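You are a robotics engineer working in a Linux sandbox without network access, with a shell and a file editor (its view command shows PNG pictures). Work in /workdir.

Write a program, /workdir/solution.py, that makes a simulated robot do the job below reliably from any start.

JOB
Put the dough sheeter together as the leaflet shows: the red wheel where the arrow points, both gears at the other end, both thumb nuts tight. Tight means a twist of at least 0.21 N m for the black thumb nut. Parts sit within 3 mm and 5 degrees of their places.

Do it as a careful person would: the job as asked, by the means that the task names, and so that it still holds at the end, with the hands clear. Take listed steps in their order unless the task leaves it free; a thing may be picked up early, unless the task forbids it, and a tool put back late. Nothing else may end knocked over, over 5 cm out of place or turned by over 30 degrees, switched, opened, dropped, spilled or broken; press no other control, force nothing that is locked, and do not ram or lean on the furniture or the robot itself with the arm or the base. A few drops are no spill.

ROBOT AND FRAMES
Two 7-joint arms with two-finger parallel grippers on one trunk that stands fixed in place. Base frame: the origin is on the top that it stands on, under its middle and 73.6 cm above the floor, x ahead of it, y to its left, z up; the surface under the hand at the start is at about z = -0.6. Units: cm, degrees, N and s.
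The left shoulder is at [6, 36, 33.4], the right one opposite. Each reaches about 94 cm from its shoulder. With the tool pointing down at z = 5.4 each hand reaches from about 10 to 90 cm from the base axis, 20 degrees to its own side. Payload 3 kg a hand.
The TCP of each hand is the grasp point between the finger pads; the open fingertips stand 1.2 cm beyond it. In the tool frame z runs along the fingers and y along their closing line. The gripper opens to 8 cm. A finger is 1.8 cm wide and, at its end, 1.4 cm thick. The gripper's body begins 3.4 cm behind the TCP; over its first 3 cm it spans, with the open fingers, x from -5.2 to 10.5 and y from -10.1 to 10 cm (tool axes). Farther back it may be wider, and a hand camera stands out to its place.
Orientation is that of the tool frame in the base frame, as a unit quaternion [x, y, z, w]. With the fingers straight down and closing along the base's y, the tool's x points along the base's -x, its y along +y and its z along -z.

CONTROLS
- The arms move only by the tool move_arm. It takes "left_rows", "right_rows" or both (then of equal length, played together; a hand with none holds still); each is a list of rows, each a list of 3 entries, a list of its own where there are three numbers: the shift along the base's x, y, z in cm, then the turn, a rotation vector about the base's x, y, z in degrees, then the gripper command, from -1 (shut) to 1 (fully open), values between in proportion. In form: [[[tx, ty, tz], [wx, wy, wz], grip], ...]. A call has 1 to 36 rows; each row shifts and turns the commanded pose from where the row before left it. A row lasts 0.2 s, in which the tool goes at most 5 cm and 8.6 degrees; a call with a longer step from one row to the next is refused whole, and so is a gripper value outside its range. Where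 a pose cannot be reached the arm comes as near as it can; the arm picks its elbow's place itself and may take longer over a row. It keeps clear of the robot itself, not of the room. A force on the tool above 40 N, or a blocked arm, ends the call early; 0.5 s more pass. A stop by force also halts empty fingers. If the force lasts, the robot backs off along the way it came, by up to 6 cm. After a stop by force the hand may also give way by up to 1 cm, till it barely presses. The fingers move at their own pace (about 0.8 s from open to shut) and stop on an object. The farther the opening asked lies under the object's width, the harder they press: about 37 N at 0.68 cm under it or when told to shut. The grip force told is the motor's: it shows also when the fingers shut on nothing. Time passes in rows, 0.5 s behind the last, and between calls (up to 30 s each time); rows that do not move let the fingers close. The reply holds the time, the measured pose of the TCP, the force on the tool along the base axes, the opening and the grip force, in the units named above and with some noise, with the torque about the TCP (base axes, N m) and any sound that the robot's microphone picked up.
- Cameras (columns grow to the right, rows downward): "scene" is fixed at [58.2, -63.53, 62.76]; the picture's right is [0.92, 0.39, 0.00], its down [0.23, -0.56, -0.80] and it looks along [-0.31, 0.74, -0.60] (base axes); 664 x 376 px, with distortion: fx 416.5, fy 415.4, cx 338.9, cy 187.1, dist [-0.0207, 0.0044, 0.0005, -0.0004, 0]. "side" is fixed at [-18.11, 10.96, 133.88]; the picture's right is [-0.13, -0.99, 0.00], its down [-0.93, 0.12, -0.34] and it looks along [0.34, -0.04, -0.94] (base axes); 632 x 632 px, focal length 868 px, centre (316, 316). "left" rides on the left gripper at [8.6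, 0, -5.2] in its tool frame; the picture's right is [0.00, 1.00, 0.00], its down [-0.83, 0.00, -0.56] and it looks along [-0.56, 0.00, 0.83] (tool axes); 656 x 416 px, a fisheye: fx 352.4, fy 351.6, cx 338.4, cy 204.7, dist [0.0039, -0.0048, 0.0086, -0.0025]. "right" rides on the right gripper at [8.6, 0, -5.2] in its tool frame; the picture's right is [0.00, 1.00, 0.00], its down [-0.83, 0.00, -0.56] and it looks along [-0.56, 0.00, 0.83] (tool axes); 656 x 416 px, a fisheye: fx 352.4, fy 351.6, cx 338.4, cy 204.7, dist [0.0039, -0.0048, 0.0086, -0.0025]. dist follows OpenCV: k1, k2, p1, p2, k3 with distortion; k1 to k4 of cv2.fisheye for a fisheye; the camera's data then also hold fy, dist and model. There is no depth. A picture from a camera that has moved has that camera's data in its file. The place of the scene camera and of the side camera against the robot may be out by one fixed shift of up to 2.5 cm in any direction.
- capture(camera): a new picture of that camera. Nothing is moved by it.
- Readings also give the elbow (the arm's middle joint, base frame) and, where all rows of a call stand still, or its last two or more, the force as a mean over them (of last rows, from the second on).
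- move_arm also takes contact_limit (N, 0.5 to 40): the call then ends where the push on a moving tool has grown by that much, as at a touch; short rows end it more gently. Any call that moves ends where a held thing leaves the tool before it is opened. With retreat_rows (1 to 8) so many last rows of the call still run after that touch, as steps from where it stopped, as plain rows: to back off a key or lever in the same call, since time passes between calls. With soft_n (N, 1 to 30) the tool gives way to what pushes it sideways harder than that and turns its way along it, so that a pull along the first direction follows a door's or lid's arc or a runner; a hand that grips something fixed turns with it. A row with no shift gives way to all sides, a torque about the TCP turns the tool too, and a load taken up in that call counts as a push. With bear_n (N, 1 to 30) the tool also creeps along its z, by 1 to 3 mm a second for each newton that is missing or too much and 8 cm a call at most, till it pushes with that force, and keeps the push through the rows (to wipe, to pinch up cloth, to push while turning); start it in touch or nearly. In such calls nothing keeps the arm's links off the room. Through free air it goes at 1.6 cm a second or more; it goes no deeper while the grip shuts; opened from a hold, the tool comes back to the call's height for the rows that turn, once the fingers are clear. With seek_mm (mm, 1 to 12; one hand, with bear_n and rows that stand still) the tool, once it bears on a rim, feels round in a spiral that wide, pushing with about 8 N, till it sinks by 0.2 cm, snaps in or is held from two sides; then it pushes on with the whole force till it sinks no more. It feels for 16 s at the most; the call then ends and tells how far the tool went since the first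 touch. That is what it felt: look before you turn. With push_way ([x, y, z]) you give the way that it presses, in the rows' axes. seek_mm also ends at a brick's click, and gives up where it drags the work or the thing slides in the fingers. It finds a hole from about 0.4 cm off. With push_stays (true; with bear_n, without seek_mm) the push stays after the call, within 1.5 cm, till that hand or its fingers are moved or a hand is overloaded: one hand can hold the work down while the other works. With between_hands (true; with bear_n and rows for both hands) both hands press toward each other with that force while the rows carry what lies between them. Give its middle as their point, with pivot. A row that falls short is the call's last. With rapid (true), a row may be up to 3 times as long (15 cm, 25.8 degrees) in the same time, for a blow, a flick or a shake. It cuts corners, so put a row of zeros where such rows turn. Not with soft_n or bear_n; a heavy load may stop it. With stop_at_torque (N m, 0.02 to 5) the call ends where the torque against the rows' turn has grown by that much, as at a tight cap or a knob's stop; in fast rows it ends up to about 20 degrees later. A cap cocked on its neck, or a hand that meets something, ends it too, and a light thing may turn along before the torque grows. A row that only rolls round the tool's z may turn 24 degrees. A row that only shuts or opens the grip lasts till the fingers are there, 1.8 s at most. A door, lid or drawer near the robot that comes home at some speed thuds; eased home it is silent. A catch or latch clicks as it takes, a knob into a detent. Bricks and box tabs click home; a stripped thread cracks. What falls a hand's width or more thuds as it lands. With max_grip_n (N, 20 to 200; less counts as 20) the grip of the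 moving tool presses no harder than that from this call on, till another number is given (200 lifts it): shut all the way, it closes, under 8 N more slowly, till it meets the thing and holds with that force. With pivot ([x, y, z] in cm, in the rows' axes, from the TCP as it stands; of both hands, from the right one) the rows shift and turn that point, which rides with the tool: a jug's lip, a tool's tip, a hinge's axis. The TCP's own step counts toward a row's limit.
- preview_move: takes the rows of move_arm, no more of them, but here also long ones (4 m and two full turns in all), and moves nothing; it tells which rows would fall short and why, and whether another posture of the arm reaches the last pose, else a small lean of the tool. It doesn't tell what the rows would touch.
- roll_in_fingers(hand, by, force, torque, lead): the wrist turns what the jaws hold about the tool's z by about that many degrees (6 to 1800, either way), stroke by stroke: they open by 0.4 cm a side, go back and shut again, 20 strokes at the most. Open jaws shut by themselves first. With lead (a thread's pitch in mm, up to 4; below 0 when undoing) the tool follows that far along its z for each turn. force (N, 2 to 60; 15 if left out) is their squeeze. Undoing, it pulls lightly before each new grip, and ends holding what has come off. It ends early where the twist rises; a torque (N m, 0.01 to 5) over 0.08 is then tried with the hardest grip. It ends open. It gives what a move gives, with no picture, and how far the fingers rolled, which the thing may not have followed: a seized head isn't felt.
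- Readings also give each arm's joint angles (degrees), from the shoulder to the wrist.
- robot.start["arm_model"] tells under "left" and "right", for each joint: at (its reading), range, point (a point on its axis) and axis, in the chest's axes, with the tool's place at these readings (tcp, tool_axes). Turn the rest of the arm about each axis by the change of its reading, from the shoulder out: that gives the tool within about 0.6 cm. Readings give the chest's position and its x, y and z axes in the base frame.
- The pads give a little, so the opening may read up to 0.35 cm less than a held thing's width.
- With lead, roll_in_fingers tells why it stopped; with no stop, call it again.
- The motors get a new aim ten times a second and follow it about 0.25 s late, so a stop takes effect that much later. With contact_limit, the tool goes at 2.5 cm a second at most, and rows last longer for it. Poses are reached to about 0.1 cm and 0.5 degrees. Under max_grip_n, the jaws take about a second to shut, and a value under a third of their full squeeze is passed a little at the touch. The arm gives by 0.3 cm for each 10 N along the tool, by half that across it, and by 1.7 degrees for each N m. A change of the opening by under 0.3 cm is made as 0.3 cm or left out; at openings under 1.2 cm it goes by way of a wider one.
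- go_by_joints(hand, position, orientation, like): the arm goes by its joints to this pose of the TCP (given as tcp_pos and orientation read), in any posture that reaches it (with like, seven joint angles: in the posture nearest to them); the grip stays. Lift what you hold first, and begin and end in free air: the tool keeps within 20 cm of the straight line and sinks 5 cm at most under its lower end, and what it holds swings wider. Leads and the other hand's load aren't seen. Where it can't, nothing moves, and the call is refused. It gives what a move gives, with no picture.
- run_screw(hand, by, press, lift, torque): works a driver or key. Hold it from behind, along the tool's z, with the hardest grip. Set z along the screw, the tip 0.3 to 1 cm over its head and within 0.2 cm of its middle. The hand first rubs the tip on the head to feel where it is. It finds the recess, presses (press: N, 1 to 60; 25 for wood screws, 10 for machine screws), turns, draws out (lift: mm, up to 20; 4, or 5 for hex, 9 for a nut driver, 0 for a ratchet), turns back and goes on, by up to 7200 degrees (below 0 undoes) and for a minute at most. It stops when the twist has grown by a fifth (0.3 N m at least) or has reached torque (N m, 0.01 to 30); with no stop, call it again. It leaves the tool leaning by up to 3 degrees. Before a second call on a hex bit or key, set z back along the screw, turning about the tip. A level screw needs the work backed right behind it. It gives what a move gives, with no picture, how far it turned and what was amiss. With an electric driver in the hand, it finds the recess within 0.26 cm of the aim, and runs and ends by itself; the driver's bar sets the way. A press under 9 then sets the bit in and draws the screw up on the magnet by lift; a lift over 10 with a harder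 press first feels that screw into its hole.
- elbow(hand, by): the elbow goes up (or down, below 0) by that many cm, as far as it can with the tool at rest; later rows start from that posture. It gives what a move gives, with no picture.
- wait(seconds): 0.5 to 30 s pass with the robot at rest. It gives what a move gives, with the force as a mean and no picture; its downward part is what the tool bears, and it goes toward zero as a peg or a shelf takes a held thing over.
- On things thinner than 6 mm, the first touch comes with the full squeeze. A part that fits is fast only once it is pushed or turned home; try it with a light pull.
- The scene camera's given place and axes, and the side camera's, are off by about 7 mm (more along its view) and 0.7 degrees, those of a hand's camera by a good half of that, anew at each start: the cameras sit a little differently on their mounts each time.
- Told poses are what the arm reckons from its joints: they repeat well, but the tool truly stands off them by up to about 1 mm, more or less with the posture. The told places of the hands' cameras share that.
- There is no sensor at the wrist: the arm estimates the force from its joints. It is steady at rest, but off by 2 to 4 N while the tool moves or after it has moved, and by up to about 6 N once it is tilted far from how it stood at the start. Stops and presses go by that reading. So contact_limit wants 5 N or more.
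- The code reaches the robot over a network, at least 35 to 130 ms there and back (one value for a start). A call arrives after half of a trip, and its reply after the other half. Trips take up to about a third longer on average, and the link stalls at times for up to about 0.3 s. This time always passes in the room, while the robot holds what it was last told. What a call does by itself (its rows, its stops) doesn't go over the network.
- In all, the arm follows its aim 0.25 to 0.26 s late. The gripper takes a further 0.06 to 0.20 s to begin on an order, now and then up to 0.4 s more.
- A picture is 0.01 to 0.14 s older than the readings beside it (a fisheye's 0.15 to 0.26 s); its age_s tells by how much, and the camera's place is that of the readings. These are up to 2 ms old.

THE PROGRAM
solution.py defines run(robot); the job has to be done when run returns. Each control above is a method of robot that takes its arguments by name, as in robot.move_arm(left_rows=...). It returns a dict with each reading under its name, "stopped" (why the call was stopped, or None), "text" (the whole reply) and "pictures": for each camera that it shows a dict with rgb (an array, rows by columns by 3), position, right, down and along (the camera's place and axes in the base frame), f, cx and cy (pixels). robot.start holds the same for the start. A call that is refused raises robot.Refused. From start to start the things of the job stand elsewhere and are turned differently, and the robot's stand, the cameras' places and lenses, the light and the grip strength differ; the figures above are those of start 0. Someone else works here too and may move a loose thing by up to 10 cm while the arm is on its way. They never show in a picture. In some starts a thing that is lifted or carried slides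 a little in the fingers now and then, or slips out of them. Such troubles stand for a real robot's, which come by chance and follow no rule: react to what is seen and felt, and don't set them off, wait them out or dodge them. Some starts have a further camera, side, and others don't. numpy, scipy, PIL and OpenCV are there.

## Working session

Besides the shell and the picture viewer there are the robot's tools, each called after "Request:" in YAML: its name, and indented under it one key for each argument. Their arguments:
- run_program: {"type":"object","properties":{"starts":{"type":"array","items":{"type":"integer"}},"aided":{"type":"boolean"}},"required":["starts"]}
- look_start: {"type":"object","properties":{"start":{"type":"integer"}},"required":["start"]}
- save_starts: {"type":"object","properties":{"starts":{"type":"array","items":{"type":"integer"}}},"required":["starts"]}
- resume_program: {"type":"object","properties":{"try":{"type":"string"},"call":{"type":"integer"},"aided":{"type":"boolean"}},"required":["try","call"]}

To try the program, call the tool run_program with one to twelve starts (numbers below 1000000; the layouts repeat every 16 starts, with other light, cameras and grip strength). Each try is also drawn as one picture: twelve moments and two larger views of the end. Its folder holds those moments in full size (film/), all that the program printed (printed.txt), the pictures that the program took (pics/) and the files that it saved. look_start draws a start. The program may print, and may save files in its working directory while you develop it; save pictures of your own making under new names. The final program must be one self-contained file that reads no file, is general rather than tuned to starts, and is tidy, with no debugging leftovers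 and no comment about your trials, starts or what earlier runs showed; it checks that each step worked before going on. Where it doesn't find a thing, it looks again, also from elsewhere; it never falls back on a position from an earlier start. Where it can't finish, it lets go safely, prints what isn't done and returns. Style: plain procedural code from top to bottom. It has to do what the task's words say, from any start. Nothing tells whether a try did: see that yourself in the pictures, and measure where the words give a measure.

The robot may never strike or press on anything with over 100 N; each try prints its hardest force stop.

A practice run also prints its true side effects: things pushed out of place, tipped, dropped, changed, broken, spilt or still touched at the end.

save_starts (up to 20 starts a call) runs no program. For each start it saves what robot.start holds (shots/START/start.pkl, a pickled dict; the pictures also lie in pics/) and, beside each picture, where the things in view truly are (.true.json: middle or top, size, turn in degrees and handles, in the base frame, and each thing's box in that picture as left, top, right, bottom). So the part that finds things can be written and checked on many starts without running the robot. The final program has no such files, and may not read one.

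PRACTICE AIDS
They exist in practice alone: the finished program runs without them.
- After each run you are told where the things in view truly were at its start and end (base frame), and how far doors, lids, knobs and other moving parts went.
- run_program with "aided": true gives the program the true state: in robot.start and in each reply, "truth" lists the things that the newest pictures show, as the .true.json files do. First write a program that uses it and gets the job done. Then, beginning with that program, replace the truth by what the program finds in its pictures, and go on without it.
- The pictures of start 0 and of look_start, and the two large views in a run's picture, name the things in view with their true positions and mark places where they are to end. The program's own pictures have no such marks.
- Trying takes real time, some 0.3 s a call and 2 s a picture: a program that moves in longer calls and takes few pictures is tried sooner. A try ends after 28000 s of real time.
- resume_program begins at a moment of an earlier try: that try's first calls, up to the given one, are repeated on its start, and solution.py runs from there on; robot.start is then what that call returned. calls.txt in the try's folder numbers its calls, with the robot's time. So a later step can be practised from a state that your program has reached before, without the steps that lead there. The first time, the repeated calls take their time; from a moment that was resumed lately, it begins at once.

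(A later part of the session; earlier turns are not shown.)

```bash
cd /workdir && cat src/e_motion.py src/f_find.py
```

```text
# ---------------------------------------------------------------- clearances

WAY_MARGIN = 2.0
JOINT_WEIGHTS = np.array([1, 1, 1, 1, 0.6, 0.6, 0.3])
PARKED = np.array([0, -25, 0, 110, 0, 80, 0.0])


def make_thing(kind, at, scale, shape=None):
    return {'kind': kind, 'model': shape or MODELS[kind], 'pose': at, 'scale': scale, 'placed': False}


def model_points(shape):
    if 'points' not in shape:
        solids = np.r_[shape['solids'], CRANK_SWEEP] if shape is MODELS['wheel roller'] else shape['solids']
        shape['points'] = surface_points(solids, shape['spacing'] * 1.2)
    return shape['points']


def thing_points(thing, at=None):
    return apply(thing['pose'] if at is None else at, model_points(thing['model']) * thing['scale'])


def thinned(points, spacing):
    return points[np.unique(np.round(points / spacing), axis=0, return_index=True)[1]]


def group_points(group, spacing):
    return thinned(np.concatenate([apply(at, surface_points(solids, spacing)) for at, solids in group]), spacing / 2)


def tool_now(job, hand):
    reply = job['reply']
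    return pose(reply[hand + '_tcp_pos'], Rotation.from_quat(reply[hand + '_orientation']).as_matrix())


def joints_now(job, hand):
    return np.array(job['reply'][hand + '_joint angles'], float)


def opening_now(job, hand):
    return job['reply'][hand + '_gripper_width']


def held_by(job, hand):
    return job['held'] if job['held'] and job['held']['hand'] == hand else None


def hand_cover(job, hand):
    """Coarse points on a hand and on what it holds, in the tool's axes."""
    points = [job['hand points'], surface_points(finger_solids(opening_now(job, hand)), 2.5)]
    held = held_by(job, hand)
    if held:
        points.append(thinned(thing_points(held['thing'], held['seat']), 1.2))
    return np.concatenate(points)


def lying_things(job, without=()):
    gone = [*without, job['held']['thing']] if job['held'] else without
    return [thing for thing in job['things'] if not any(thing is other for other in gone)]


def surroundings(job, hand, without=()):
    """Points on all that an arm has to keep clear of."""
    other = OTHER[hand]
    arm = job['arms'][other]
    middles = sphere_middles(arm, *link_motions(arm, joints_now(job, other)[None]))[0]
    ball = unit(surface_points(np.array([box((0, 0, 0), (1, 1, 1))]), 0.7))
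    points = np.concatenate([job['robot points'], apply(tool_now(job, other), hand_cover(job, other)),
                             (middles[:, None] + arm['radius'][:, None, None] * ball).reshape(-1, 3)]
                            + [thing_points(thing) for thing in lying_things(job, without)])
    return {'points': points, 'tree': cKDTree(points, balanced_tree=False), 'cover': hand_cover(job, hand)}


def wall_room(job, points):
    """How far points are from the table and the walls."""
    return (job['bounds'][:, 3] - points @ job['bounds'][:, :3].T).min(-1)


def arm_room(job, hand, joints, scene, with_hand=True):
    """For rows of joint angles, the least gap to the surroundings and to the arm's own foot."""
    arm = job['arms'][hand]
    turns, shifts = link_motions(arm, joints)
    middles, radii, link = sphere_middles(arm, turns, shifts), arm['radius'], arm['link']
    gaps = np.minimum(scene['tree'].query(middles[:, link > 0], distance_upper_bound=14)[0],
                      wall_room(job, middles[:, link > 0])) - radii[link > 0]
    tools = tool_poses(arm, turns, shifts)
    cover = scene['cover'] @ tools[:, :3, :3].transpose(0, 2, 1) + tools[:, None, :3, 3]
    room = np.minimum(gaps.min(1), 6)
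    for row in range(len(joints)):
        wrist = cdist(middles[row, link >= 4], middles[row, link <= 1]) - radii[link >= 4, None] - radii[link <= 1]
        own = cdist(cover[row], middles[row, link <= 3]) - radii[link <= 3]
        room[row] = min(room[row], wrist.min() + 1, own.min())
    if with_hand:
        gaps = np.minimum(scene['tree'].query(cover, distance_upper_bound=7)[0] - 0.6, wall_room(job, cover))
        room = np.minimum(room, gaps.min(1))
    return room


def make_gauge(group, low, high):
    """A table of the distances to a group of solids, in steps of a millimetre."""
    lines = [np.arange(first, last, 0.1) for first, last in zip(low, high)]
    layers = []
    for x in lines[0]:
        points = np.stack(np.meshgrid(x, lines[1], lines[2], indexing='ij'), -1).reshape(-1, 3)
        layers.append(np.min([inside_distance(solids, apply(inverse(at), points)) for at, solids in group], 0))
    return np.float32(low), np.array(layers, np.float32).reshape([len(line) for line in lines])


def read_gauge(gauge, x, y, z):
    low, table = gauge
    index = 0
    for values, first, size in zip((x, y, z), low, table.shape):
        index = index * size + np.clip((values - first) * 10 + 0.5, 0, size - 1).astype(np.int32)
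    return table.ravel()[index]


def hand_room(job, points, tools, openings):
    """For each tool pose and opening, the least gap between the hand and the points, up to a centimetre."""
    tools, gaps = np.float32(tools), []
    points, halves = np.float32(points).T, np.broadcast_to(np.float32(openings) / 2, len(tools))
    for first in range(0, len(tools), 16):
        part = slice(first, first + 16)
        x, y, z = (tools[part, :3, :3].transpose(0, 2, 1) @ (points - tools[part, :3, 3:])).transpose(1, 0, 2)
        y = np.abs(y)
        row, column = np.nonzero((x > -6.2) & (x < 12) & (y < 11.4) & (z > -20) & (z < 2.2))
        x, y, z = x[row, column], y[row, column], z[row, column]
        least = np.ones(len(halves[part]), np.float32)
        np.minimum.at(least, row, np.minimum(read_gauge(job['body gauge'], x, y, z),
                                             read_gauge(job['finger gauge'], x, y - halves[part][row], z)))
        gaps.append(least)
    return np.concatenate(gaps)


# ---------------------------------------------------------------- moving

def take_reply(job, hand, reply, aim):
    """Keeps a move's readings and the pose that the arm now aims at; tells whether it went through."""
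    job['reply'] = reply
    now = tool_now(job, hand)
    through = not reply['stopped'] and distance(now, aim) < 0.7 and angle_between(now, aim) < 3
    job['aim'][hand] = aim if through else now
    return through


def rows_to(job, hand, targets, step=4.0):
    rows, last = [], job['aim'][hand]
    for target in targets:
        for stage in between(last, target, step):
            swing = rotation_vector(stage[:3, :3] @ last[:3, :3].T)
            rows.append([(stage[:3, 3] - last[:3, 3]).tolist(), swing.tolist(), job['grip'][hand]])
            last = stage
    return rows


def glide(job, hand, *targets, step=4.0, **options):
    """Moves the tool in straight lines; tells whether it got there."""
    rows = rows_to(job, hand, targets, step)
    for first in range(0, len(rows), 36):
        part, aim = rows[first:first + 36], job['aim'][hand]
        for shift, swing, _ in part:
            aim = pose(aim[:3, 3] + shift, nudge(np.r_[shift, swing])[:3, :3] @ aim[:3, :3])
        if not take_reply(job, hand, job['robot'].move_arm(**{hand + '_rows': part}, **options), aim):
            return False
    return True


def set_opening(job, hand, opening, **options):
    job['grip'][hand] = float(np.clip(opening / 4 - 1, -1, 1))
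    glide(job, hand, job['aim'][hand], **options)


def follow(arm, joints, targets):
    """The postures that an arm takes along a straight way of its tool, or None."""
    way = []
    for target in targets:
        joints, reached = solve_joints(arm, [joints], target, 8)
        joints = joints[0]
        if not reached[0] or limit_room(arm, joints) < 1:
            return None
        way.append(joints)
    return np.array(way)


def tool_at(arm, joints):
    return tool_poses(arm, *link_motions(arm, np.array([joints], float)))[0]


def raised(arm, joints, height):
    """A posture with the tool higher up and drawn in from the room's edges."""
    at = tool_at(arm, joints)
    target = shifted(at, Z * max(3, height - at[2, 3]) + np.clip([35, 0, 0] - at[:3, 3], -4, 4) * (1, 1, 0))
    return solve_joints(arm, [joints], target, 12)[0][0]


def way_is_clear(job, hand, stations, scene):
    """Checks a way that runs straight in the joints from station to station."""
    way = np.concatenate([np.linspace(first, second, 2 + int((np.abs(second - first) * JOINT_WEIGHTS).max() / 2))
                          for first, second in zip(stations, stations[1:])])
    gone = np.r_[0, np.cumsum((np.abs(np.diff(way, axis=0)) * JOINT_WEIGHTS).max(1))]
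    first, last = arm_room(job, hand, way[[0, -1]], scene)
    need = np.minimum(WAY_MARGIN, np.minimum(first + 0.08 * gone, last + 0.08 * (gone[-1] - gone))) - 0.2
    return all((arm_room(job, hand, way[part::4], scene) >= need[part::4]).all() for part in range(min(4, len(way))))


def routes(job, hand, goal):
    """Ways to a posture, the plain ones first."""
    arm, start = job['arms'][hand], joints_now(job, hand)
    yield [start, goal]
    for height in (24, 36, 46):
        up, over = raised(arm, start, height), raised(arm, goal, height)
        yield [start, up, goal]
        yield [start, over, goal]
        yield [start, up, over, goal]
    up, over = raised(arm, start, 32), raised(arm, goal, 32)
    for spread in np.linspace(0, 40, 40):
        middle = np.r_[20, -20, 0, 120, 0, 60, (start[6] + goal[6]) / 2] + job['chance'].normal(0, 1, 7) * spread
        yield [start, up, np.clip(middle, *(arm['range'] + (5, -5)).T), over, goal]


def travel(job, hand, goal, scene):
    """Takes an arm through free air to a posture; tells whether it got there."""
    arm = job['arms'][hand]
    for stations in routes(job, hand, goal):
        if not way_is_clear(job, hand, stations, scene):
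            continue
        for first, second in zip(stations, stations[1:]):
            hops = 1 + int((np.abs(second - first) * JOINT_WEIGHTS).max() / 60)
            for joints in np.linspace(first, second, hops + 1)[1:]:
                target = tool_at(arm, joints)
                try:
                    reply = job['robot'].go_by_joints(
                        hand=hand, position=target[:3, 3].tolist(), like=joints.tolist(),
                        orientation=Rotation.from_matrix(target[:3, :3]).as_quat().tolist())
                except job['robot'].Refused as refusal:
                    debug('refused', hand, joints, refusal)
                    return False
                if not take_reply(job, hand, reply, target):
                    debug('travel stopped', hand, reply['stopped'], joints, joints_now(job, hand))
                    return False
                if np.abs(joints_now(job, hand) - joints).max() > 15:
                    debug('posture differs', joints, joints_now(job, hand))
        return True
    debug('no route', hand, joints_now(job, hand), goal)
    return False


def park(job, hand):
    if np.abs(joints_now(job, hand) - PARKED).max() < 12:
        return True
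    return any(travel(job, hand, PARKED, surroundings(job, hand)) for _ in range(2))


def take_turn(job, hand):
    """Only one arm works at a time; the other waits high above its own side."""
    if not park(job, OTHER[hand]):
        raise RuntimeError('the ' + OTHER[hand] + ' arm finds no way out')


def posture_cost(arm, joints, near):
    return ((np.abs(joints - near) * JOINT_WEIGHTS).sum(-1) * 0.3 + np.abs(joints[..., [2, 4]]).sum(-1) * 0.3
            + np.maximum(0, 15 - limit_room(arm, joints)) * 4)


def clear_postures(job, hand, targets, scene, margin, with_hand=True, count=3):
    """The handiest postures with room that put the tool at one of the targets, with the target's index."""
    arm = job['arms'][hand]
    joints, which = postures(arm, targets)
    cost = posture_cost(arm, joints, joints_now(job, hand))
    order = np.argsort(np.where(limit_room(arm, joints) > 3, cost, np.inf))[:np.sum(limit_room(arm, joints) > 3)]
    found = []
    for first in range(0, len(order), 12):
        part = order[first:first + 12]
        room = arm_room(job, hand, joints[part], scene, with_hand)
        found += [(cost[row] + 12 * max(0, 4 - gap), row) for row, gap in zip(part, room) if gap > margin]
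        if len(found) >= count:
            break
    return [(joints[row], which[row]) for _, row in sorted(found)[:count]]


# ---------------------------------------------------------------- looking

def take_view(job, hand):
    picture = job['robot'].capture(camera=hand)['pictures'][hand]
    view = make_view(picture, hand, job['told mounts'][hand], opening_now(job, hand))
    keep_view(job, view, picture)
    return view


def camera_of(job, view):
    return view['tool'] @ job['mounts'][view['hand']]


def look_from(job, hand, eye, target, scene, rolls=range(0, 360, 30)):
    """Takes a picture of a target from a place, if the arm can get its camera there."""
    along = unit(np.asarray(target, float) - eye)
    right = unit(np.cross(X + 0.01 * Y, along))
    straight = pose(eye, np.c_[right, np.cross(along, right), along])
    targets = np.array([straight @ pose(axes=turn(Z, roll)) @ inverse(job['mounts'][hand]) for roll in rolls])
    covers = scene['cover'][::3] @ targets[:, :3, :3].transpose(0, 2, 1) + targets[:, None, :3, 3]
    room = np.minimum(scene['tree'].query(covers, distance_upper_bound=4)[0], wall_room(job, covers)).min(1)
    targets = targets[(room > WAY_MARGIN) & (targets[:, 2, 2] < -0.35)]
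    if len(targets):
        for joints, _ in clear_postures(job, hand, targets, scene, WAY_MARGIN, count=2):
            if travel(job, hand, joints, scene):
                return take_view(job, hand)
    return None


# ---------------------------------------------------------------- colours seen from above

CELL = 0.25
GRID = np.stack(np.meshgrid(np.arange(-10, 85, CELL), np.arange(-75, 90, CELL), indexing='ij'), -1)


def tints(rgb):
    """Redness, yellowness and lightness."""
    red, green, blue = np.moveaxis(np.log(rgb.astype(np.float32) + 6), -1, 0)
    return np.stack([red - green, (red + green) / 2 - blue, (red + green + blue) / 3], -1)


def set_white(job, hand):
    """The grey fingers give a camera's colour cast, and the table the tint of the wood."""
    views = [view for view in job['views'] if view['hand'] == hand]
    fingers = surface_points(finger_solids(views[0]['opening']), 0.3)
    pixels = project(views[0]['lens'], apply(inverse(job['mounts'][hand]), fingers[fingers[:, 2] < -0.5]))
    pixels = pixels[None, pixels[:, 1] < views[0]['rgb'].shape[0] - 4]
    white = np.median([tints(sample(view['rgb'], pixels))[0] for view in views], (0, 1)) * (1, 1, 0)
    seen = np.concatenate([tints(view['rgb'][::8, ::8]).reshape(-1, 3) for view in views]) - white
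    job['white'][hand], job['wood'][hand] = white, np.median(seen[(seen[:, 1] > 0.1) & (seen[:, 0] > 0)], 0)


def ramp(values, low, high):
    return np.clip((values - low) / (high - low), 0, 1)


def colour_share(job, view, colour):
    """For each pixel, how well it matches a colour."""
    if 'tints' not in view:
        view['tints'] = np.moveaxis(tints(cv2.blur(view['rgb'], (3, 3))) - job['white'][view['hand']], -1, 0)
    red, yellow, light = view['tints']
    wood = job['wood'][view['hand']]
    grey = ramp(yellow, 0.75 * wood[1], 0.35 * wood[1]) * ramp(np.abs(red - 0.01), 0.14, 0.07)
    return {'green': lambda: ramp(red, -0.06, -0.16),
            'red': lambda: ramp(red, 0.4, 0.65),
            'brass': lambda: ramp(yellow - wood[1], 0.15, 0.45) * ramp(red, 0.7, 0.5),
            'white': lambda: grey * ramp(light - wood[2], -0.15, 0.25),
            'black': lambda: grey * ramp(light - wood[2], 0.45, 0.1) * ramp(yellow, -0.2, -0.1),
            'steel': lambda: grey,
            'grain': lambda: np.clip(light - cv2.GaussianBlur(light, (0, 0), 4), -0.04, 0.04),
            'wood': lambda: ramp(yellow + red, 0, 1.2 * (wood[0] + wood[1]))}[colour]()


def blot(mask, view, points):
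    """Blanks the outline of points given in the camera's axes."""
    points = points[points[:, 2] > 0.3 * np.linalg.norm(points, axis=1)]
    if len(points):
        cv2.fillConvexPoly(mask, cv2.convexHull(project(view['lens'], points).astype(np.int32)), 0)


def clear_pixels(job, view, things):
    """Where a picture shows neither the robot nor one of the things."""
    mask = np.ones(view['rgb'].shape[:2], np.float32)
    mask[[0, -1]] = mask[:, [0, -1]] = 0
    back = inverse(camera_of(job, view))
    groups = [(view['tool'], finger_solids(view['opening']), 1)] + [(view['tool'] @ at, solids, 1) for at, solids in HAND_BODY[:1]]
    groups += [(at, solids[solids[:, 3] + solids[:, 6] > 1], 1) for at, solids in ROBOT_FIXED]
    groups += [(thing['pose'], thing['model']['solids'][thing['kind'] == 'frame':], thing['scale']) for thing in things]
    for at, solids, scale in groups:
        for solid in solids[solids[:, 0] != HOLE]:
            blot(mask, view, apply(back @ at, scale * solid_hull(solid)))
    return cv2.erode(mask, np.ones((5, 5), np.uint8))


def solid_hull(solid):
    angle = np.linspace(0, 2 * np.pi, 16, endpoint=False)
    ring = np.c_[np.cos(angle), np.sin(angle)]
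    ring = ring / np.abs(ring).max(1, keepdims=True) if solid[0] == BOX else ring
    spots = np.concatenate([np.c_[ring, np.full(16, end)] for end in (-1, 0, 1)])
    return solid[1:4] + solid[4:7] * np.roll(spots, 1 if solid[0] == ROD_X else 0, 1)


def from_above(job, views, colours, height, things):
    """Maps of the colours on a level plane, from all views that see it past the things."""
    cells = np.dstack([GRID[::4, ::4], np.full(GRID[::4, ::4].shape[:2], height)])
    rows, columns = (np.indices(GRID.shape[:2]) / 4).astype(np.float32)
    total, weights = 0, 0.02
    for view in views:
        points = apply(inverse(camera_of(job, view)), cells)
        span = np.linalg.norm(points, axis=-1)
        worth = (30 / np.maximum(span, 30)) ** 2 * ((camera_of(job, view)[2, 3] - height) / span) ** 3
        coarse = np.dstack([project(view['lens'], points), worth]).astype(np.float32)
        fine = cv2.remap(coarse, columns, rows, cv2.INTER_LINEAR, borderMode=cv2.BORDER_REPLICATE)
        weight = sample(clear_pixels(job, view, things), fine) * fine[..., 2]
        total = total + np.array([sample(colour_share(job, view, colour), fine) for colour in colours]) * weight
        weights = weights + weight
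    return dict(zip(colours, total / weights))


def map_peaks(maps, patches, yaws, count, apart, region=True):
    """The best places for a pattern of patches: (colour, x, half length, half width, weight of the rim) each."""
    reach = int(max(abs(x) + length + width for _, x, length, width, _ in patches) / CELL) + 6
    spots = np.moveaxis(np.indices((2 * reach + 1,) * 2) - reach, 0, -1) * CELL
    scores = []
    for yaw in yaws:
        local, kernels = spots @ turn(Z, yaw)[:2, :2], {}
        for colour, x, length, width, rim_weight in patches:
            out = (np.abs(local - (x, 0)) - (length, width)).max(-1)
            inside, rim = out < 0, (out > 0.4) & (out < 1.4)
            kernels[colour] = kernels.get(colour, 0) + inside / inside.sum() - rim_weight * rim / rim.sum()
        scores.append(sum(cv2.filter2D(maps[colour], -1, kernels[colour]) for colour in kernels) / len(patches))
    best, which = np.max(scores, 0) * region, np.argmax(scores, 0)
    peaks = []
    for _ in range(count):
        cell = np.unravel_index(best.argmax(), best.shape)
        peaks.append((best[cell], GRID[cell], yaws[which[cell]]))
        best[np.linalg.norm(GRID - GRID[cell], axis=-1) < apart] = -1
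    return peaks


# ---------------------------------------------------------------- fitting things to pictures

def edge_maps(view):
    """How near each pixel is to a colour step, for eight directions of the step."""
    if 'edges' not in view:
        across, down = (cv2.Sobel(view['image'], -1, *order) / 4 for order in ((1, 0), (0, 1)))
        xx, yy, xy = (across * across).sum(-1), (down * down).sum(-1), (across * down).sum(-1)
        slope = np.sqrt(xx + yy)
        strength = np.clip((slope - view['grain']) / (slope + 4 * view['grain']), 0, 1)
        doubled = np.arctan2(2 * xy, xx - yy)
        layers = [strength * np.maximum(np.cos(doubled - index * np.pi / 4), 0) ** 2 for index in range(8)]
        view['edges'] = np.array([255 * cv2.GaussianBlur(cv2.dilate(layer, np.ones((3, 3), np.uint8)), (0, 0), 1.2)
                                  for layer in layers], np.uint8)
    return view['edges']


def screens_in(job, view, things):
    """What may hide a thing in a view: the fingers and the given things."""
    back = inverse(camera_of(job, view))
    return ([(finger_solids(view['opening']) + np.r_[0, 0, 0, 0, 0.15, 0.15, 0.15, 0], back @ view['tool'], 1)]
            + [(thing['model']['solids'], back @ thing['pose'], thing['scale']) for thing in things])


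def screening(job, view, thing):
    """The known things that lie near the line of sight to a thing."""
    eye = camera_of(job, view)[:3, 3]
    line = np.linspace(eye, thing['pose'][:3, 3], 30)
    size = np.linalg.norm(model_points(thing['model']), axis=1).max() + 1
    return [other for other in job['things'] if other is not thing and other['kind'] != 'board' and
            inside_distance(other['model']['solids'], apply(inverse(other['pose']), line) / other['scale']).min() < size]


def best_views(job, views, thing, count):
    """The views that show most of a thing, from differing sides."""
    worth, ways = [], []
    for view in views:
        camera = camera_of(job, view)
        way = camera[:3, 3] - thing['pose'][:3, 3]
        screens = screens_in(job, view, screening(job, view, thing))
        seen = visible_edges(view, thing['model'], inverse(camera) @ thing['pose'], thing['scale'], screens)
        worth.append(len(seen['points']) ** 2 / max(np.linalg.norm(way), 18))
        ways.append(unit(way))
    worth, ways, chosen = np.array(worth), np.array(ways), []
    floor = 0.06 * worth.max()
    while len(chosen) < count and worth.max() > floor:
        chosen.append(worth.argmax())
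        worth *= np.clip(np.linalg.norm(ways - ways[chosen[-1]], axis=1) * 2 + 0.3, 0, 1)
        worth[chosen] = 0
    return [views[index] for index in chosen]


def best_poses(job, views, thing, poses, span, count):
    """Of the poses, each shifted within a span, those whose outlines lie best on the pictures' edges."""
    shifts = np.stack(np.meshgrid(*[np.linspace(-half, half, 2 * int(np.ceil(half / 0.25)) + 1) for half in span]),
                      -1).reshape(-1, 3)
    total, samples = np.zeros((len(poses), len(shifts))), np.full((len(poses), 1), 10.0)
    for view in views:
        back, maps = inverse(camera_of(job, view)), edge_maps(view)
        screens = screens_in(job, view, screening(job, view, thing))
        for index, at in enumerate(poses):
            edges = visible_edges(view, thing['model'], back @ at, thing['scale'], screens)
            some = slice(None, None, 1 + len(edges['points']) // 120)
            points = apply(back @ at, edges['points'][some] * thing['scale'])
            pixels, normal = edges['pixels'][some], edges['normal'][some]
            slope = np.stack([project(view['lens'], points + way) - pixels for way in back[:3, :3].T], -1)
            column, row = np.moveaxis(np.rint(pixels[..., None] + slope @ shifts.T).astype(int), 1, 0)
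            layer = np.rint(np.arctan2(normal[:, 1], normal[:, 0]) * 8 / np.pi).astype(int) % 8
            total[index] += maps[layer[:, None], row.clip(0, maps.shape[1] - 1), column.clip(0, maps.shape[2] - 1)].sum(0)
            samples[index] += len(points)
    score = total / samples
    return [shifted(poses[index], shifts[score[index].argmax()]) for index in np.argsort(-score.max(1))[:count]]


def fit_thing(job, views, thing, at, spread=(1, 1, 1, 15, 15, 15), reaches=(6, 4, 3, 2), about=None):
    """A thing's pose that fits the views, from a first guess, and the share of its edges that were found.

    spread tells how far the guess may be off along and about the axes of the pose about, or the base's.
    """
    about = pose(at[:3, 3]) if about is None else about
    backs, rest = [inverse(camera_of(job, view)) @ about for view in views], inverse(about) @ at
    sights = [(view, thing['model'], screens_in(job, view, screening(job, view, thing))) for view in views]
    values, share, _ = fit_edges(sights, lambda six: [(back @ nudge(six) @ rest, thing['scale']) for back in backs],
                                 np.zeros(6), spread, reaches)
    return about @ nudge(values) @ rest, share


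def calibrate(job, views, reaches):
    """Fits the frame's pose and size, and how the cameras truly sit on the hands."""
    frame = job['frame']
    start = frame['pose']
    told = job['told mounts']
    before = [np.r_[off[:3, 3], rotation_vector(off[:3, :3])]
              for off in (inverse(told[hand]) @ job['mounts'][hand] for hand in HANDS)]

    def unpack(values):
        mounts = {hand: told[hand] @ nudge(before[side] + values[7 + 6 * side:13 + 6 * side])
                  for side, hand in enumerate(HANDS)}
        return start @ nudge(values[:6]), frame['scale'] + values[6] / 10, mounts

    def place(values):
        at, scale, mounts = unpack(values)
        return [(inverse(view['tool'] @ mounts[view['hand']]) @ at, scale) for view in views]

    sights = [(view, frame['model'], screens_in(job, view, [])) for view in views]
    spread = [1, 1, 1, 0.1, 0.1, 3, 0.4] + [0.15, 0.15, 0.3, 0.3, 0.3, 0.3] * 2
    values, share, _ = fit_edges(sights, place, np.zeros(19), spread, reaches)
    frame['pose'], frame['scale'], job['mounts'] = unpack(values)
    return share
```

```bash
cd /workdir && cat src/g_room.py src/h_parts.py
```

```text
# ---------------------------------------------------------------- the frame and the room

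def find_frame(job):
    """Finds the frame in the first pictures; tells whether its edges fit."""
    views, best = job['views'], (0, None, None, None)
    green = from_above(job, views, ['green'], 0.4, [])
    (_, place, yaw), = map_peaks(green, [('green', 0, 9.5, 8, 0.5)], range(-180, 0, 6), 1, 10)
    frame = job['frame'] = make_thing('frame', pose((*place, -0.4), turn(Z, yaw)), 1.0)
    job['things'] = [frame]
    near = best_views(job, views, frame, 12)
    poses = [frame['pose'] @ pose(axes=turn(Z, quarter + off)) for quarter in (0, 90) for off in range(-9, 10, 3)]
    for scale in (0.94, 1.0, 1.06, 0.88, 1.12):
        frame['scale'], job['mounts'] = scale, dict(job['told mounts'])
        frame['pose'], = best_poses(job, near[:6], frame, poses, (2, 2, 0.75), 1)
        share = calibrate(job, near, (12, 8, 5, 4, 3, 2))
        if share > best[0]:
            best = share, frame['pose'], frame['scale'], job['mounts']
        if share > 0.48:
            break
    _, frame['pose'], frame['scale'], job['mounts'] = best
    return best[0] > 0.36


def table_height(job):
    return job['frame']['pose'][2, 3]


def on_table(job, margin):
    """Which cells of the maps lie within the walls."""
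    return (job['bounds'][1:, 3] - GRID @ job['bounds'][1:, :2].T).min(-1) > margin


def find_walls(job, wood):
    """Takes each edge of the table, but the robot's own, for a wall."""
    bounds = [[0, 0, -1, -table_height(job)]]
    for bearing, nearest in ((0, 62), (90, 40), (-90, 40)):
        best = 0, None, None
        for angle in bearing + np.arange(-15, 15.1, 0.5):
            normal = turn(Z, angle)[:, 0]
            offsets = np.maximum(GRID @ normal[:2], 0).ravel()
            profile = np.bincount((offsets / CELL).astype(int), wood.ravel())
            step = np.convolve(profile, np.r_[-np.ones(6), np.ones(6)], 'same')
            step[:int(nearest / CELL)] = step[-20:] = 0
            if step.max() > best[0]:
                best = step.max(), normal, step.argmax() * CELL
        bounds.append([*best[1], max(best[2], 36 * abs(best[1][1]) + 15)])
    job['bounds'] = np.array(bounds)


def find_leaflet(job, wood):
    """The leaflet hides the wood behind the frame and leans away from the robot."""
    bare = (1 - wood) * on_table(job, 1) * (GRID[..., 0] > job['frame']['pose'][0, 3] + 8)
    best = 0, None
    patches = [('bare', 4, 4, 20.5, 0.4), ('wood', -2, 1.5, 20.5, 0)]
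    for _, place, yaw in map_peaks({'bare': bare, 'wood': wood}, patches, range(-30, 31, 3), 4, 3):
        for scale in (0.96, 1.0, 1.04):
            poses = [pose((*place, table_height(job)), turn(Z, yaw + off - 90) @ turn(X, LEAFLET_LEAN))
                     @ pose((0, 15.3 * scale, 0)) for off in range(-6, 7, 2)]
            sheet = make_thing('leaflet', poses[3], scale, SHEET)
            views = best_views(job, job['views'], sheet, 6)
            at, share = fit_thing(job, views, sheet, best_poses(job, views, sheet, poses, (3, 4, 0), 1)[0],
                                  (1, 1, 1, 0.1, 0.1, 2), (8, 5, 3))
            if share > best[0]:
                best = share, make_thing('leaflet', at, scale, LEAFLET)
        if best[0] > 0.5:
            break
    job['things'].append(best[1])
    return best[0]


def footprint(thing, margin):
    """Which cells of the maps lie under a thing's bounding box."""
    points = thing_points(thing, pose(axes=turn(Z, -heading(thing['pose'][:3, 0])) @ thing['pose'][:3, :3]))[:, :2]
    local = (GRID - thing['pose'][:2, 3]) @ turn(Z, heading(thing['pose'][:3, 0]))[:2, :2]
    return ((local > points.min(0) - margin) & (local < points.max(0) + margin)).all(-1)


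def stripe_map(job):
    """Where the table bears the boldly striped wood of the parts board and the roller rest."""
    grain = from_above(job, job['views'], ['grain'], table_height(job) + 1, job['things'])['grain']
    across, down = cv2.Sobel(grain, -1, 1, 0), cv2.Sobel(grain, -1, 0, 1)
    xx, yy, xy = (cv2.GaussianBlur(square, (0, 0), 1.5) for square in (across * across, down * down, across * down))
    bold = np.sqrt(np.hypot(xx - yy, 2 * xy))
    usual = np.median(bold[on_table(job, 2) & (bold > 0.002)])
    return cv2.medianBlur(ramp(bold, 1.3 * usual, 2.6 * usual).astype(np.float32), 5)


def striped_patch(job, stripes, region):
    """The pose and half sizes of the largest striped rectangle in a region."""
    (_, place, _), = map_peaks({'stripes': stripes}, [('stripes', 0, 8, 8, 0)], [0], 1, 1, region)
    steps, best = np.arange(-20, 20, CELL), (-np.inf, None, None)
    spots = np.stack(np.meshgrid(steps, steps, indexing='ij'), -1)
    for yaw in np.arange(0, 90, 1.5):
        cells = (place + spots @ turn(Z, yaw)[:2, :2].T - GRID[0, 0]) / CELL
        local, spans = sample(stripes * region, cells[..., ::-1]) - 0.36, [slice(50, 110)] * 2
        for axis in (0, 1, 0, 1):
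            sums = np.r_[0, np.cumsum((local[:, spans[1]] if axis == 0 else local[spans[0]].T).sum(1))]
            first, last = np.indices((len(sums),) * 2)
            gain = np.where(np.abs((last - first) * CELL - 20) < 6, sums[last] - sums[first], -np.inf)
            spans[axis] = slice(*np.unravel_index(gain.argmax(), gain.shape))
        low, high = (steps[0] + CELL * (np.array(ends) - 0.5) for ends in zip(*[(span.start, span.stop) for span in spans]))
        at = pose((*place, table_height(job)), turn(Z, yaw)) @ pose((*(low + high) / 2, 0))
        best = max(best, (gain.max(), at, (high - low) / 2 - 0.4), key=lambda trial: trial[0])
    return best[1:]


def find_stands(job):
    """Finds the roller rest by its forks, under a roller or in a striped patch; the other patch is the board."""
    stripes = stripe_map(job)
    filled, region, seeds = stripes.copy(), on_table(job, 0) & ~footprint(job['frame'], 0), []
    for thing in job['things']:
        if thing['kind'] in KINDS and thing_points(thing)[:, 2].min() > table_height(job) + 0.6:
            filled[footprint(thing, 0.5) & (stripes < 0.6)] = 0.6
            if 'roller' in thing['kind']:
                under = pose((*thing['pose'][:2, 3], table_height(job)), turn(Z, heading(thing['pose'][:3, 0])))
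                seeds += [under @ pose((0, a * 4.56, 0)) for a in SIGNS]
    at, half = striped_patch(job, filled, region)
    seeds += [at, striped_patch(job, filled, region & ~footprint(make_thing('board', at, 1.0, parts_board(*half)), 1))[0]]
    rest, fits = make_thing('rest', at, job['frame']['scale']), []
    for rest['pose'] in seeds:
        views = best_views(job, job['views'], rest, 6)
        poses = [rest['pose'] @ pose(axes=turn(Z, quarter + off)) for quarter in (0, 90) for off in range(-9, 10, 3)]
        guess, = best_poses(job, views[:4], rest, poses, (3, 3, 0), 1)
        fits.append(fit_thing(job, views, rest, guess, (1, 1, 0.1, 0.1, 0.1, 3)))
    rest['pose'] = max(fits, key=lambda fit: fit[1])[0]
    at, half = striped_patch(job, filled, region & ~footprint(rest, 1))
    boards = [make_thing('board', at @ pose(axes=turn(Z, 90 * quarter)), 1.0,
                         parts_board(*np.maximum(np.roll(half, quarter) + (0.6, -0.1), 10))) for quarter in range(4)]

    def stripes_on_rails(board):
        points = thing_points(board)
        cells = (points[points[:, 2] > table_height(job) + 1.5, :2] - GRID[0, 0]) / CELL
        return sample(stripes, cells[None, :, ::-1]).mean()

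    job['things'] += [rest, min(boards, key=stripes_on_rails)]


# ---------------------------------------------------------------- finding the loose parts

def leanings(tilts, count):
    return [turn(turn(Z, 360 * index / count)[:, 0], tilt) for tilt in tilts for index in range(count if tilt % 180 else 1)]


def spun(axes, yaws):
    return [turn(Z, yaw) @ one for one in axes for yaw in yaws]


# For each kind: how many there are, its colour patches as seen from above and their heights over the table,
# the level of the patches in the model, how far its seeds may be off, and the attitudes it may lie in.
ROLLER_PATCHES = [('steel', 0, 5.5, 1.4, 0.4), ('brass', 7.4, 0.9, 0.7, 0), ('brass', -7.4, 0.9, 0.7, 0)]
ROLLER_ATTITUDES = spun([turn(Y, pitch) for pitch in range(-20, 21, 5)], (-4, 0, 4))
KINDS = {
    'wheel roller': {'count': 1, 'seeds': 3, 'sure': 0.36, 'patches': ROLLER_PATCHES + [('red', 9.3, 0.5, 2.4, 0)] * 2, 'heights': (3, 5),
                     'level': 0, 'span': (1, 1, 1.25), 'yaws': range(0, 360, 6), 'attitudes': ROLLER_ATTITUDES},
    'plain roller': {'count': 1, 'seeds': 3, 'sure': 0.36, 'patches': ROLLER_PATCHES + [('white', -9.1, 0.4, 1.6, 0)], 'heights': (2.5, 5),
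                     'level': 0, 'span': (1, 1, 1.25), 'yaws': range(0, 360, 6), 'attitudes': ROLLER_ATTITUDES},
    'bridge': {'count': 1, 'seeds': 4, 'sure': 0.48, 'patches': [('green', 0, 8, 2.5, 0.5)], 'heights': (1, 2.5), 'level': 0.5,
               'span': (1, 1, 1.25), 'yaws': range(0, 180, 6),
               'attitudes': spun(leanings((0, 7, 14), 8) + [turn(X, roll) for roll in (90, 140, 220, 270)], (-2, 2))},
    'plate': {'count': 2, 'seeds': 8, 'sure': 0.48, 'patches': [('white', 0, 5, 2.4, 0.7)], 'heights': (1,), 'level': 0.5,
              'span': (0.75, 0.75, 1.25), 'yaws': range(0, 180, 6),
              'attitudes': spun(leanings((0, 10), 8) + [turn(X, roll) for roll in (90, 180, 270)], (-2, 2))},
    'block': {'count': 4, 'seeds': 12, 'sure': 0.45, 'patches': [('brass', 0, 0.7, 0.7, 0.7)], 'heights': (1.7,), 'level': 0,
              'span': (0.5, 0.5, 0.75), 'yaws': [0],
              'attitudes': spun([np.eye(3), turn(X, 90), turn(Y, 90)], range(0, 180, 15))
              + spun(leanings((28,), 6), range(0, 180, 20))},
    'nut': {'count': 2, 'seeds': 30, 'sure': 0.48, 'patches': [('black', 0, 1.0, 1.0, 0.8)], 'heights': (1.7,), 'level': 0.2,
            'span': (0.5, 0.5, 0.75), 'yaws': [0], 'attitudes': leanings((0, 22, 45, 90, 140, 180), 10)},
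}


def colour_match(job, views, thing, at):
    """How well the pictures show a thing's colours at a pose; None where they don't show the place."""
    found = []
    for view in views:
        seen = inverse(camera_of(job, view)) @ at
        screens = screens_in(job, view, screening(job, view, thing))
        for colour, x, length, width, _ in KINDS[thing['kind']]['patches']:
            spots = [(x + a * length, b * width, KINDS[thing['kind']]['level']) for a in (-0.8, -0.3, 0.3, 0.8) for b in (-0.7, 0.7)]
            points = apply(seen, np.array(spots) * thing['scale'])
            pixels = project(view['lens'], points)
            good = (points[:, 2] > 1) & (pixels > 2).all(1) & (pixels < np.array(view['rgb'].shape[1::-1]) - 3).all(1)
            for solids, screen_seen, scale in screens:
                back = inverse(screen_seen)
                good &= ~hidden(solids, back[:3, 3] / scale, apply(back, points) / scale)
            found.extend(sample(colour_share(job, view, colour), pixels[None])[0, good])
    return np.mean(found) if len(found) >= 5 else None


def pin_down(job, views, thing, poses, span, tries):
    """Searches the poses for the one that fits the views; gives the thing that pose, and returns its worth."""
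    best = 0, thing['pose']
    for guess in best_poses(job, views[:4], thing, poses, span, tries):
        at, share = fit_thing(job, views, thing, guess)
        sunk = table_height(job) - thing_points(thing, at)[:, 2].min()
        worth = share * np.sqrt(colour_match(job, views, thing, at) or 0) - max(0, sunk - 0.3)
        best = max(best, (worth, at), key=lambda pair: pair[0])
    thing['pose'] = best[1]
    return best[0]


def overlaps(thing, other):
    """Whether a thing's middle lies in or right at another thing."""
    local = apply(inverse(other['pose']), [thing['pose'][:3, 3]]) / other['scale']
    return inside_distance(other['model']['solids'], local)[0] < 0.4


def candidates(job, views, kind, region, wanted):
    """Things of a kind that the views show apart from the known things, the likeliest first."""
    facts, peaks, found = KINDS[kind], [], []
    colours = sorted({patch[0] for patch in facts['patches']})
    for height in facts['heights']:
        maps = from_above(job, views, colours, table_height(job) + height, lying_things(job))
        peaks += [(*peak, height) for peak in map_peaks(maps, facts['patches'], facts['yaws'], facts['seeds'], 3, region)]
    for strength, place, yaw, height in sorted(peaks, key=lambda peak: -peak[0]):
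        sure = [thing for thing in found if thing['worth'] > facts['sure']]
        if len(sure) >= wanted or strength < 0.1:
            break
        at = pose((*place, table_height(job) + height - facts['level']), turn(Z, yaw))
        thing = make_thing(kind, at, job['frame']['scale'])
        near = best_views(job, views, thing, 6)
        if near and not any(overlaps(thing, other) for other in sure):
            poses = [at @ pose(axes=axes) for axes in facts['attitudes']]
            thing['worth'] = pin_down(job, near, thing, poses, facts['span'], 3)
            thing['strength'] = strength
            found.append(thing)
    kept = []
    for thing in sorted(found, key=lambda thing: -thing['worth']):
        if thing['worth'] > 0.25 and not any(overlaps(thing, other) for other in kept + lying_things(job)):
            kept.append(thing)
    return kept
```

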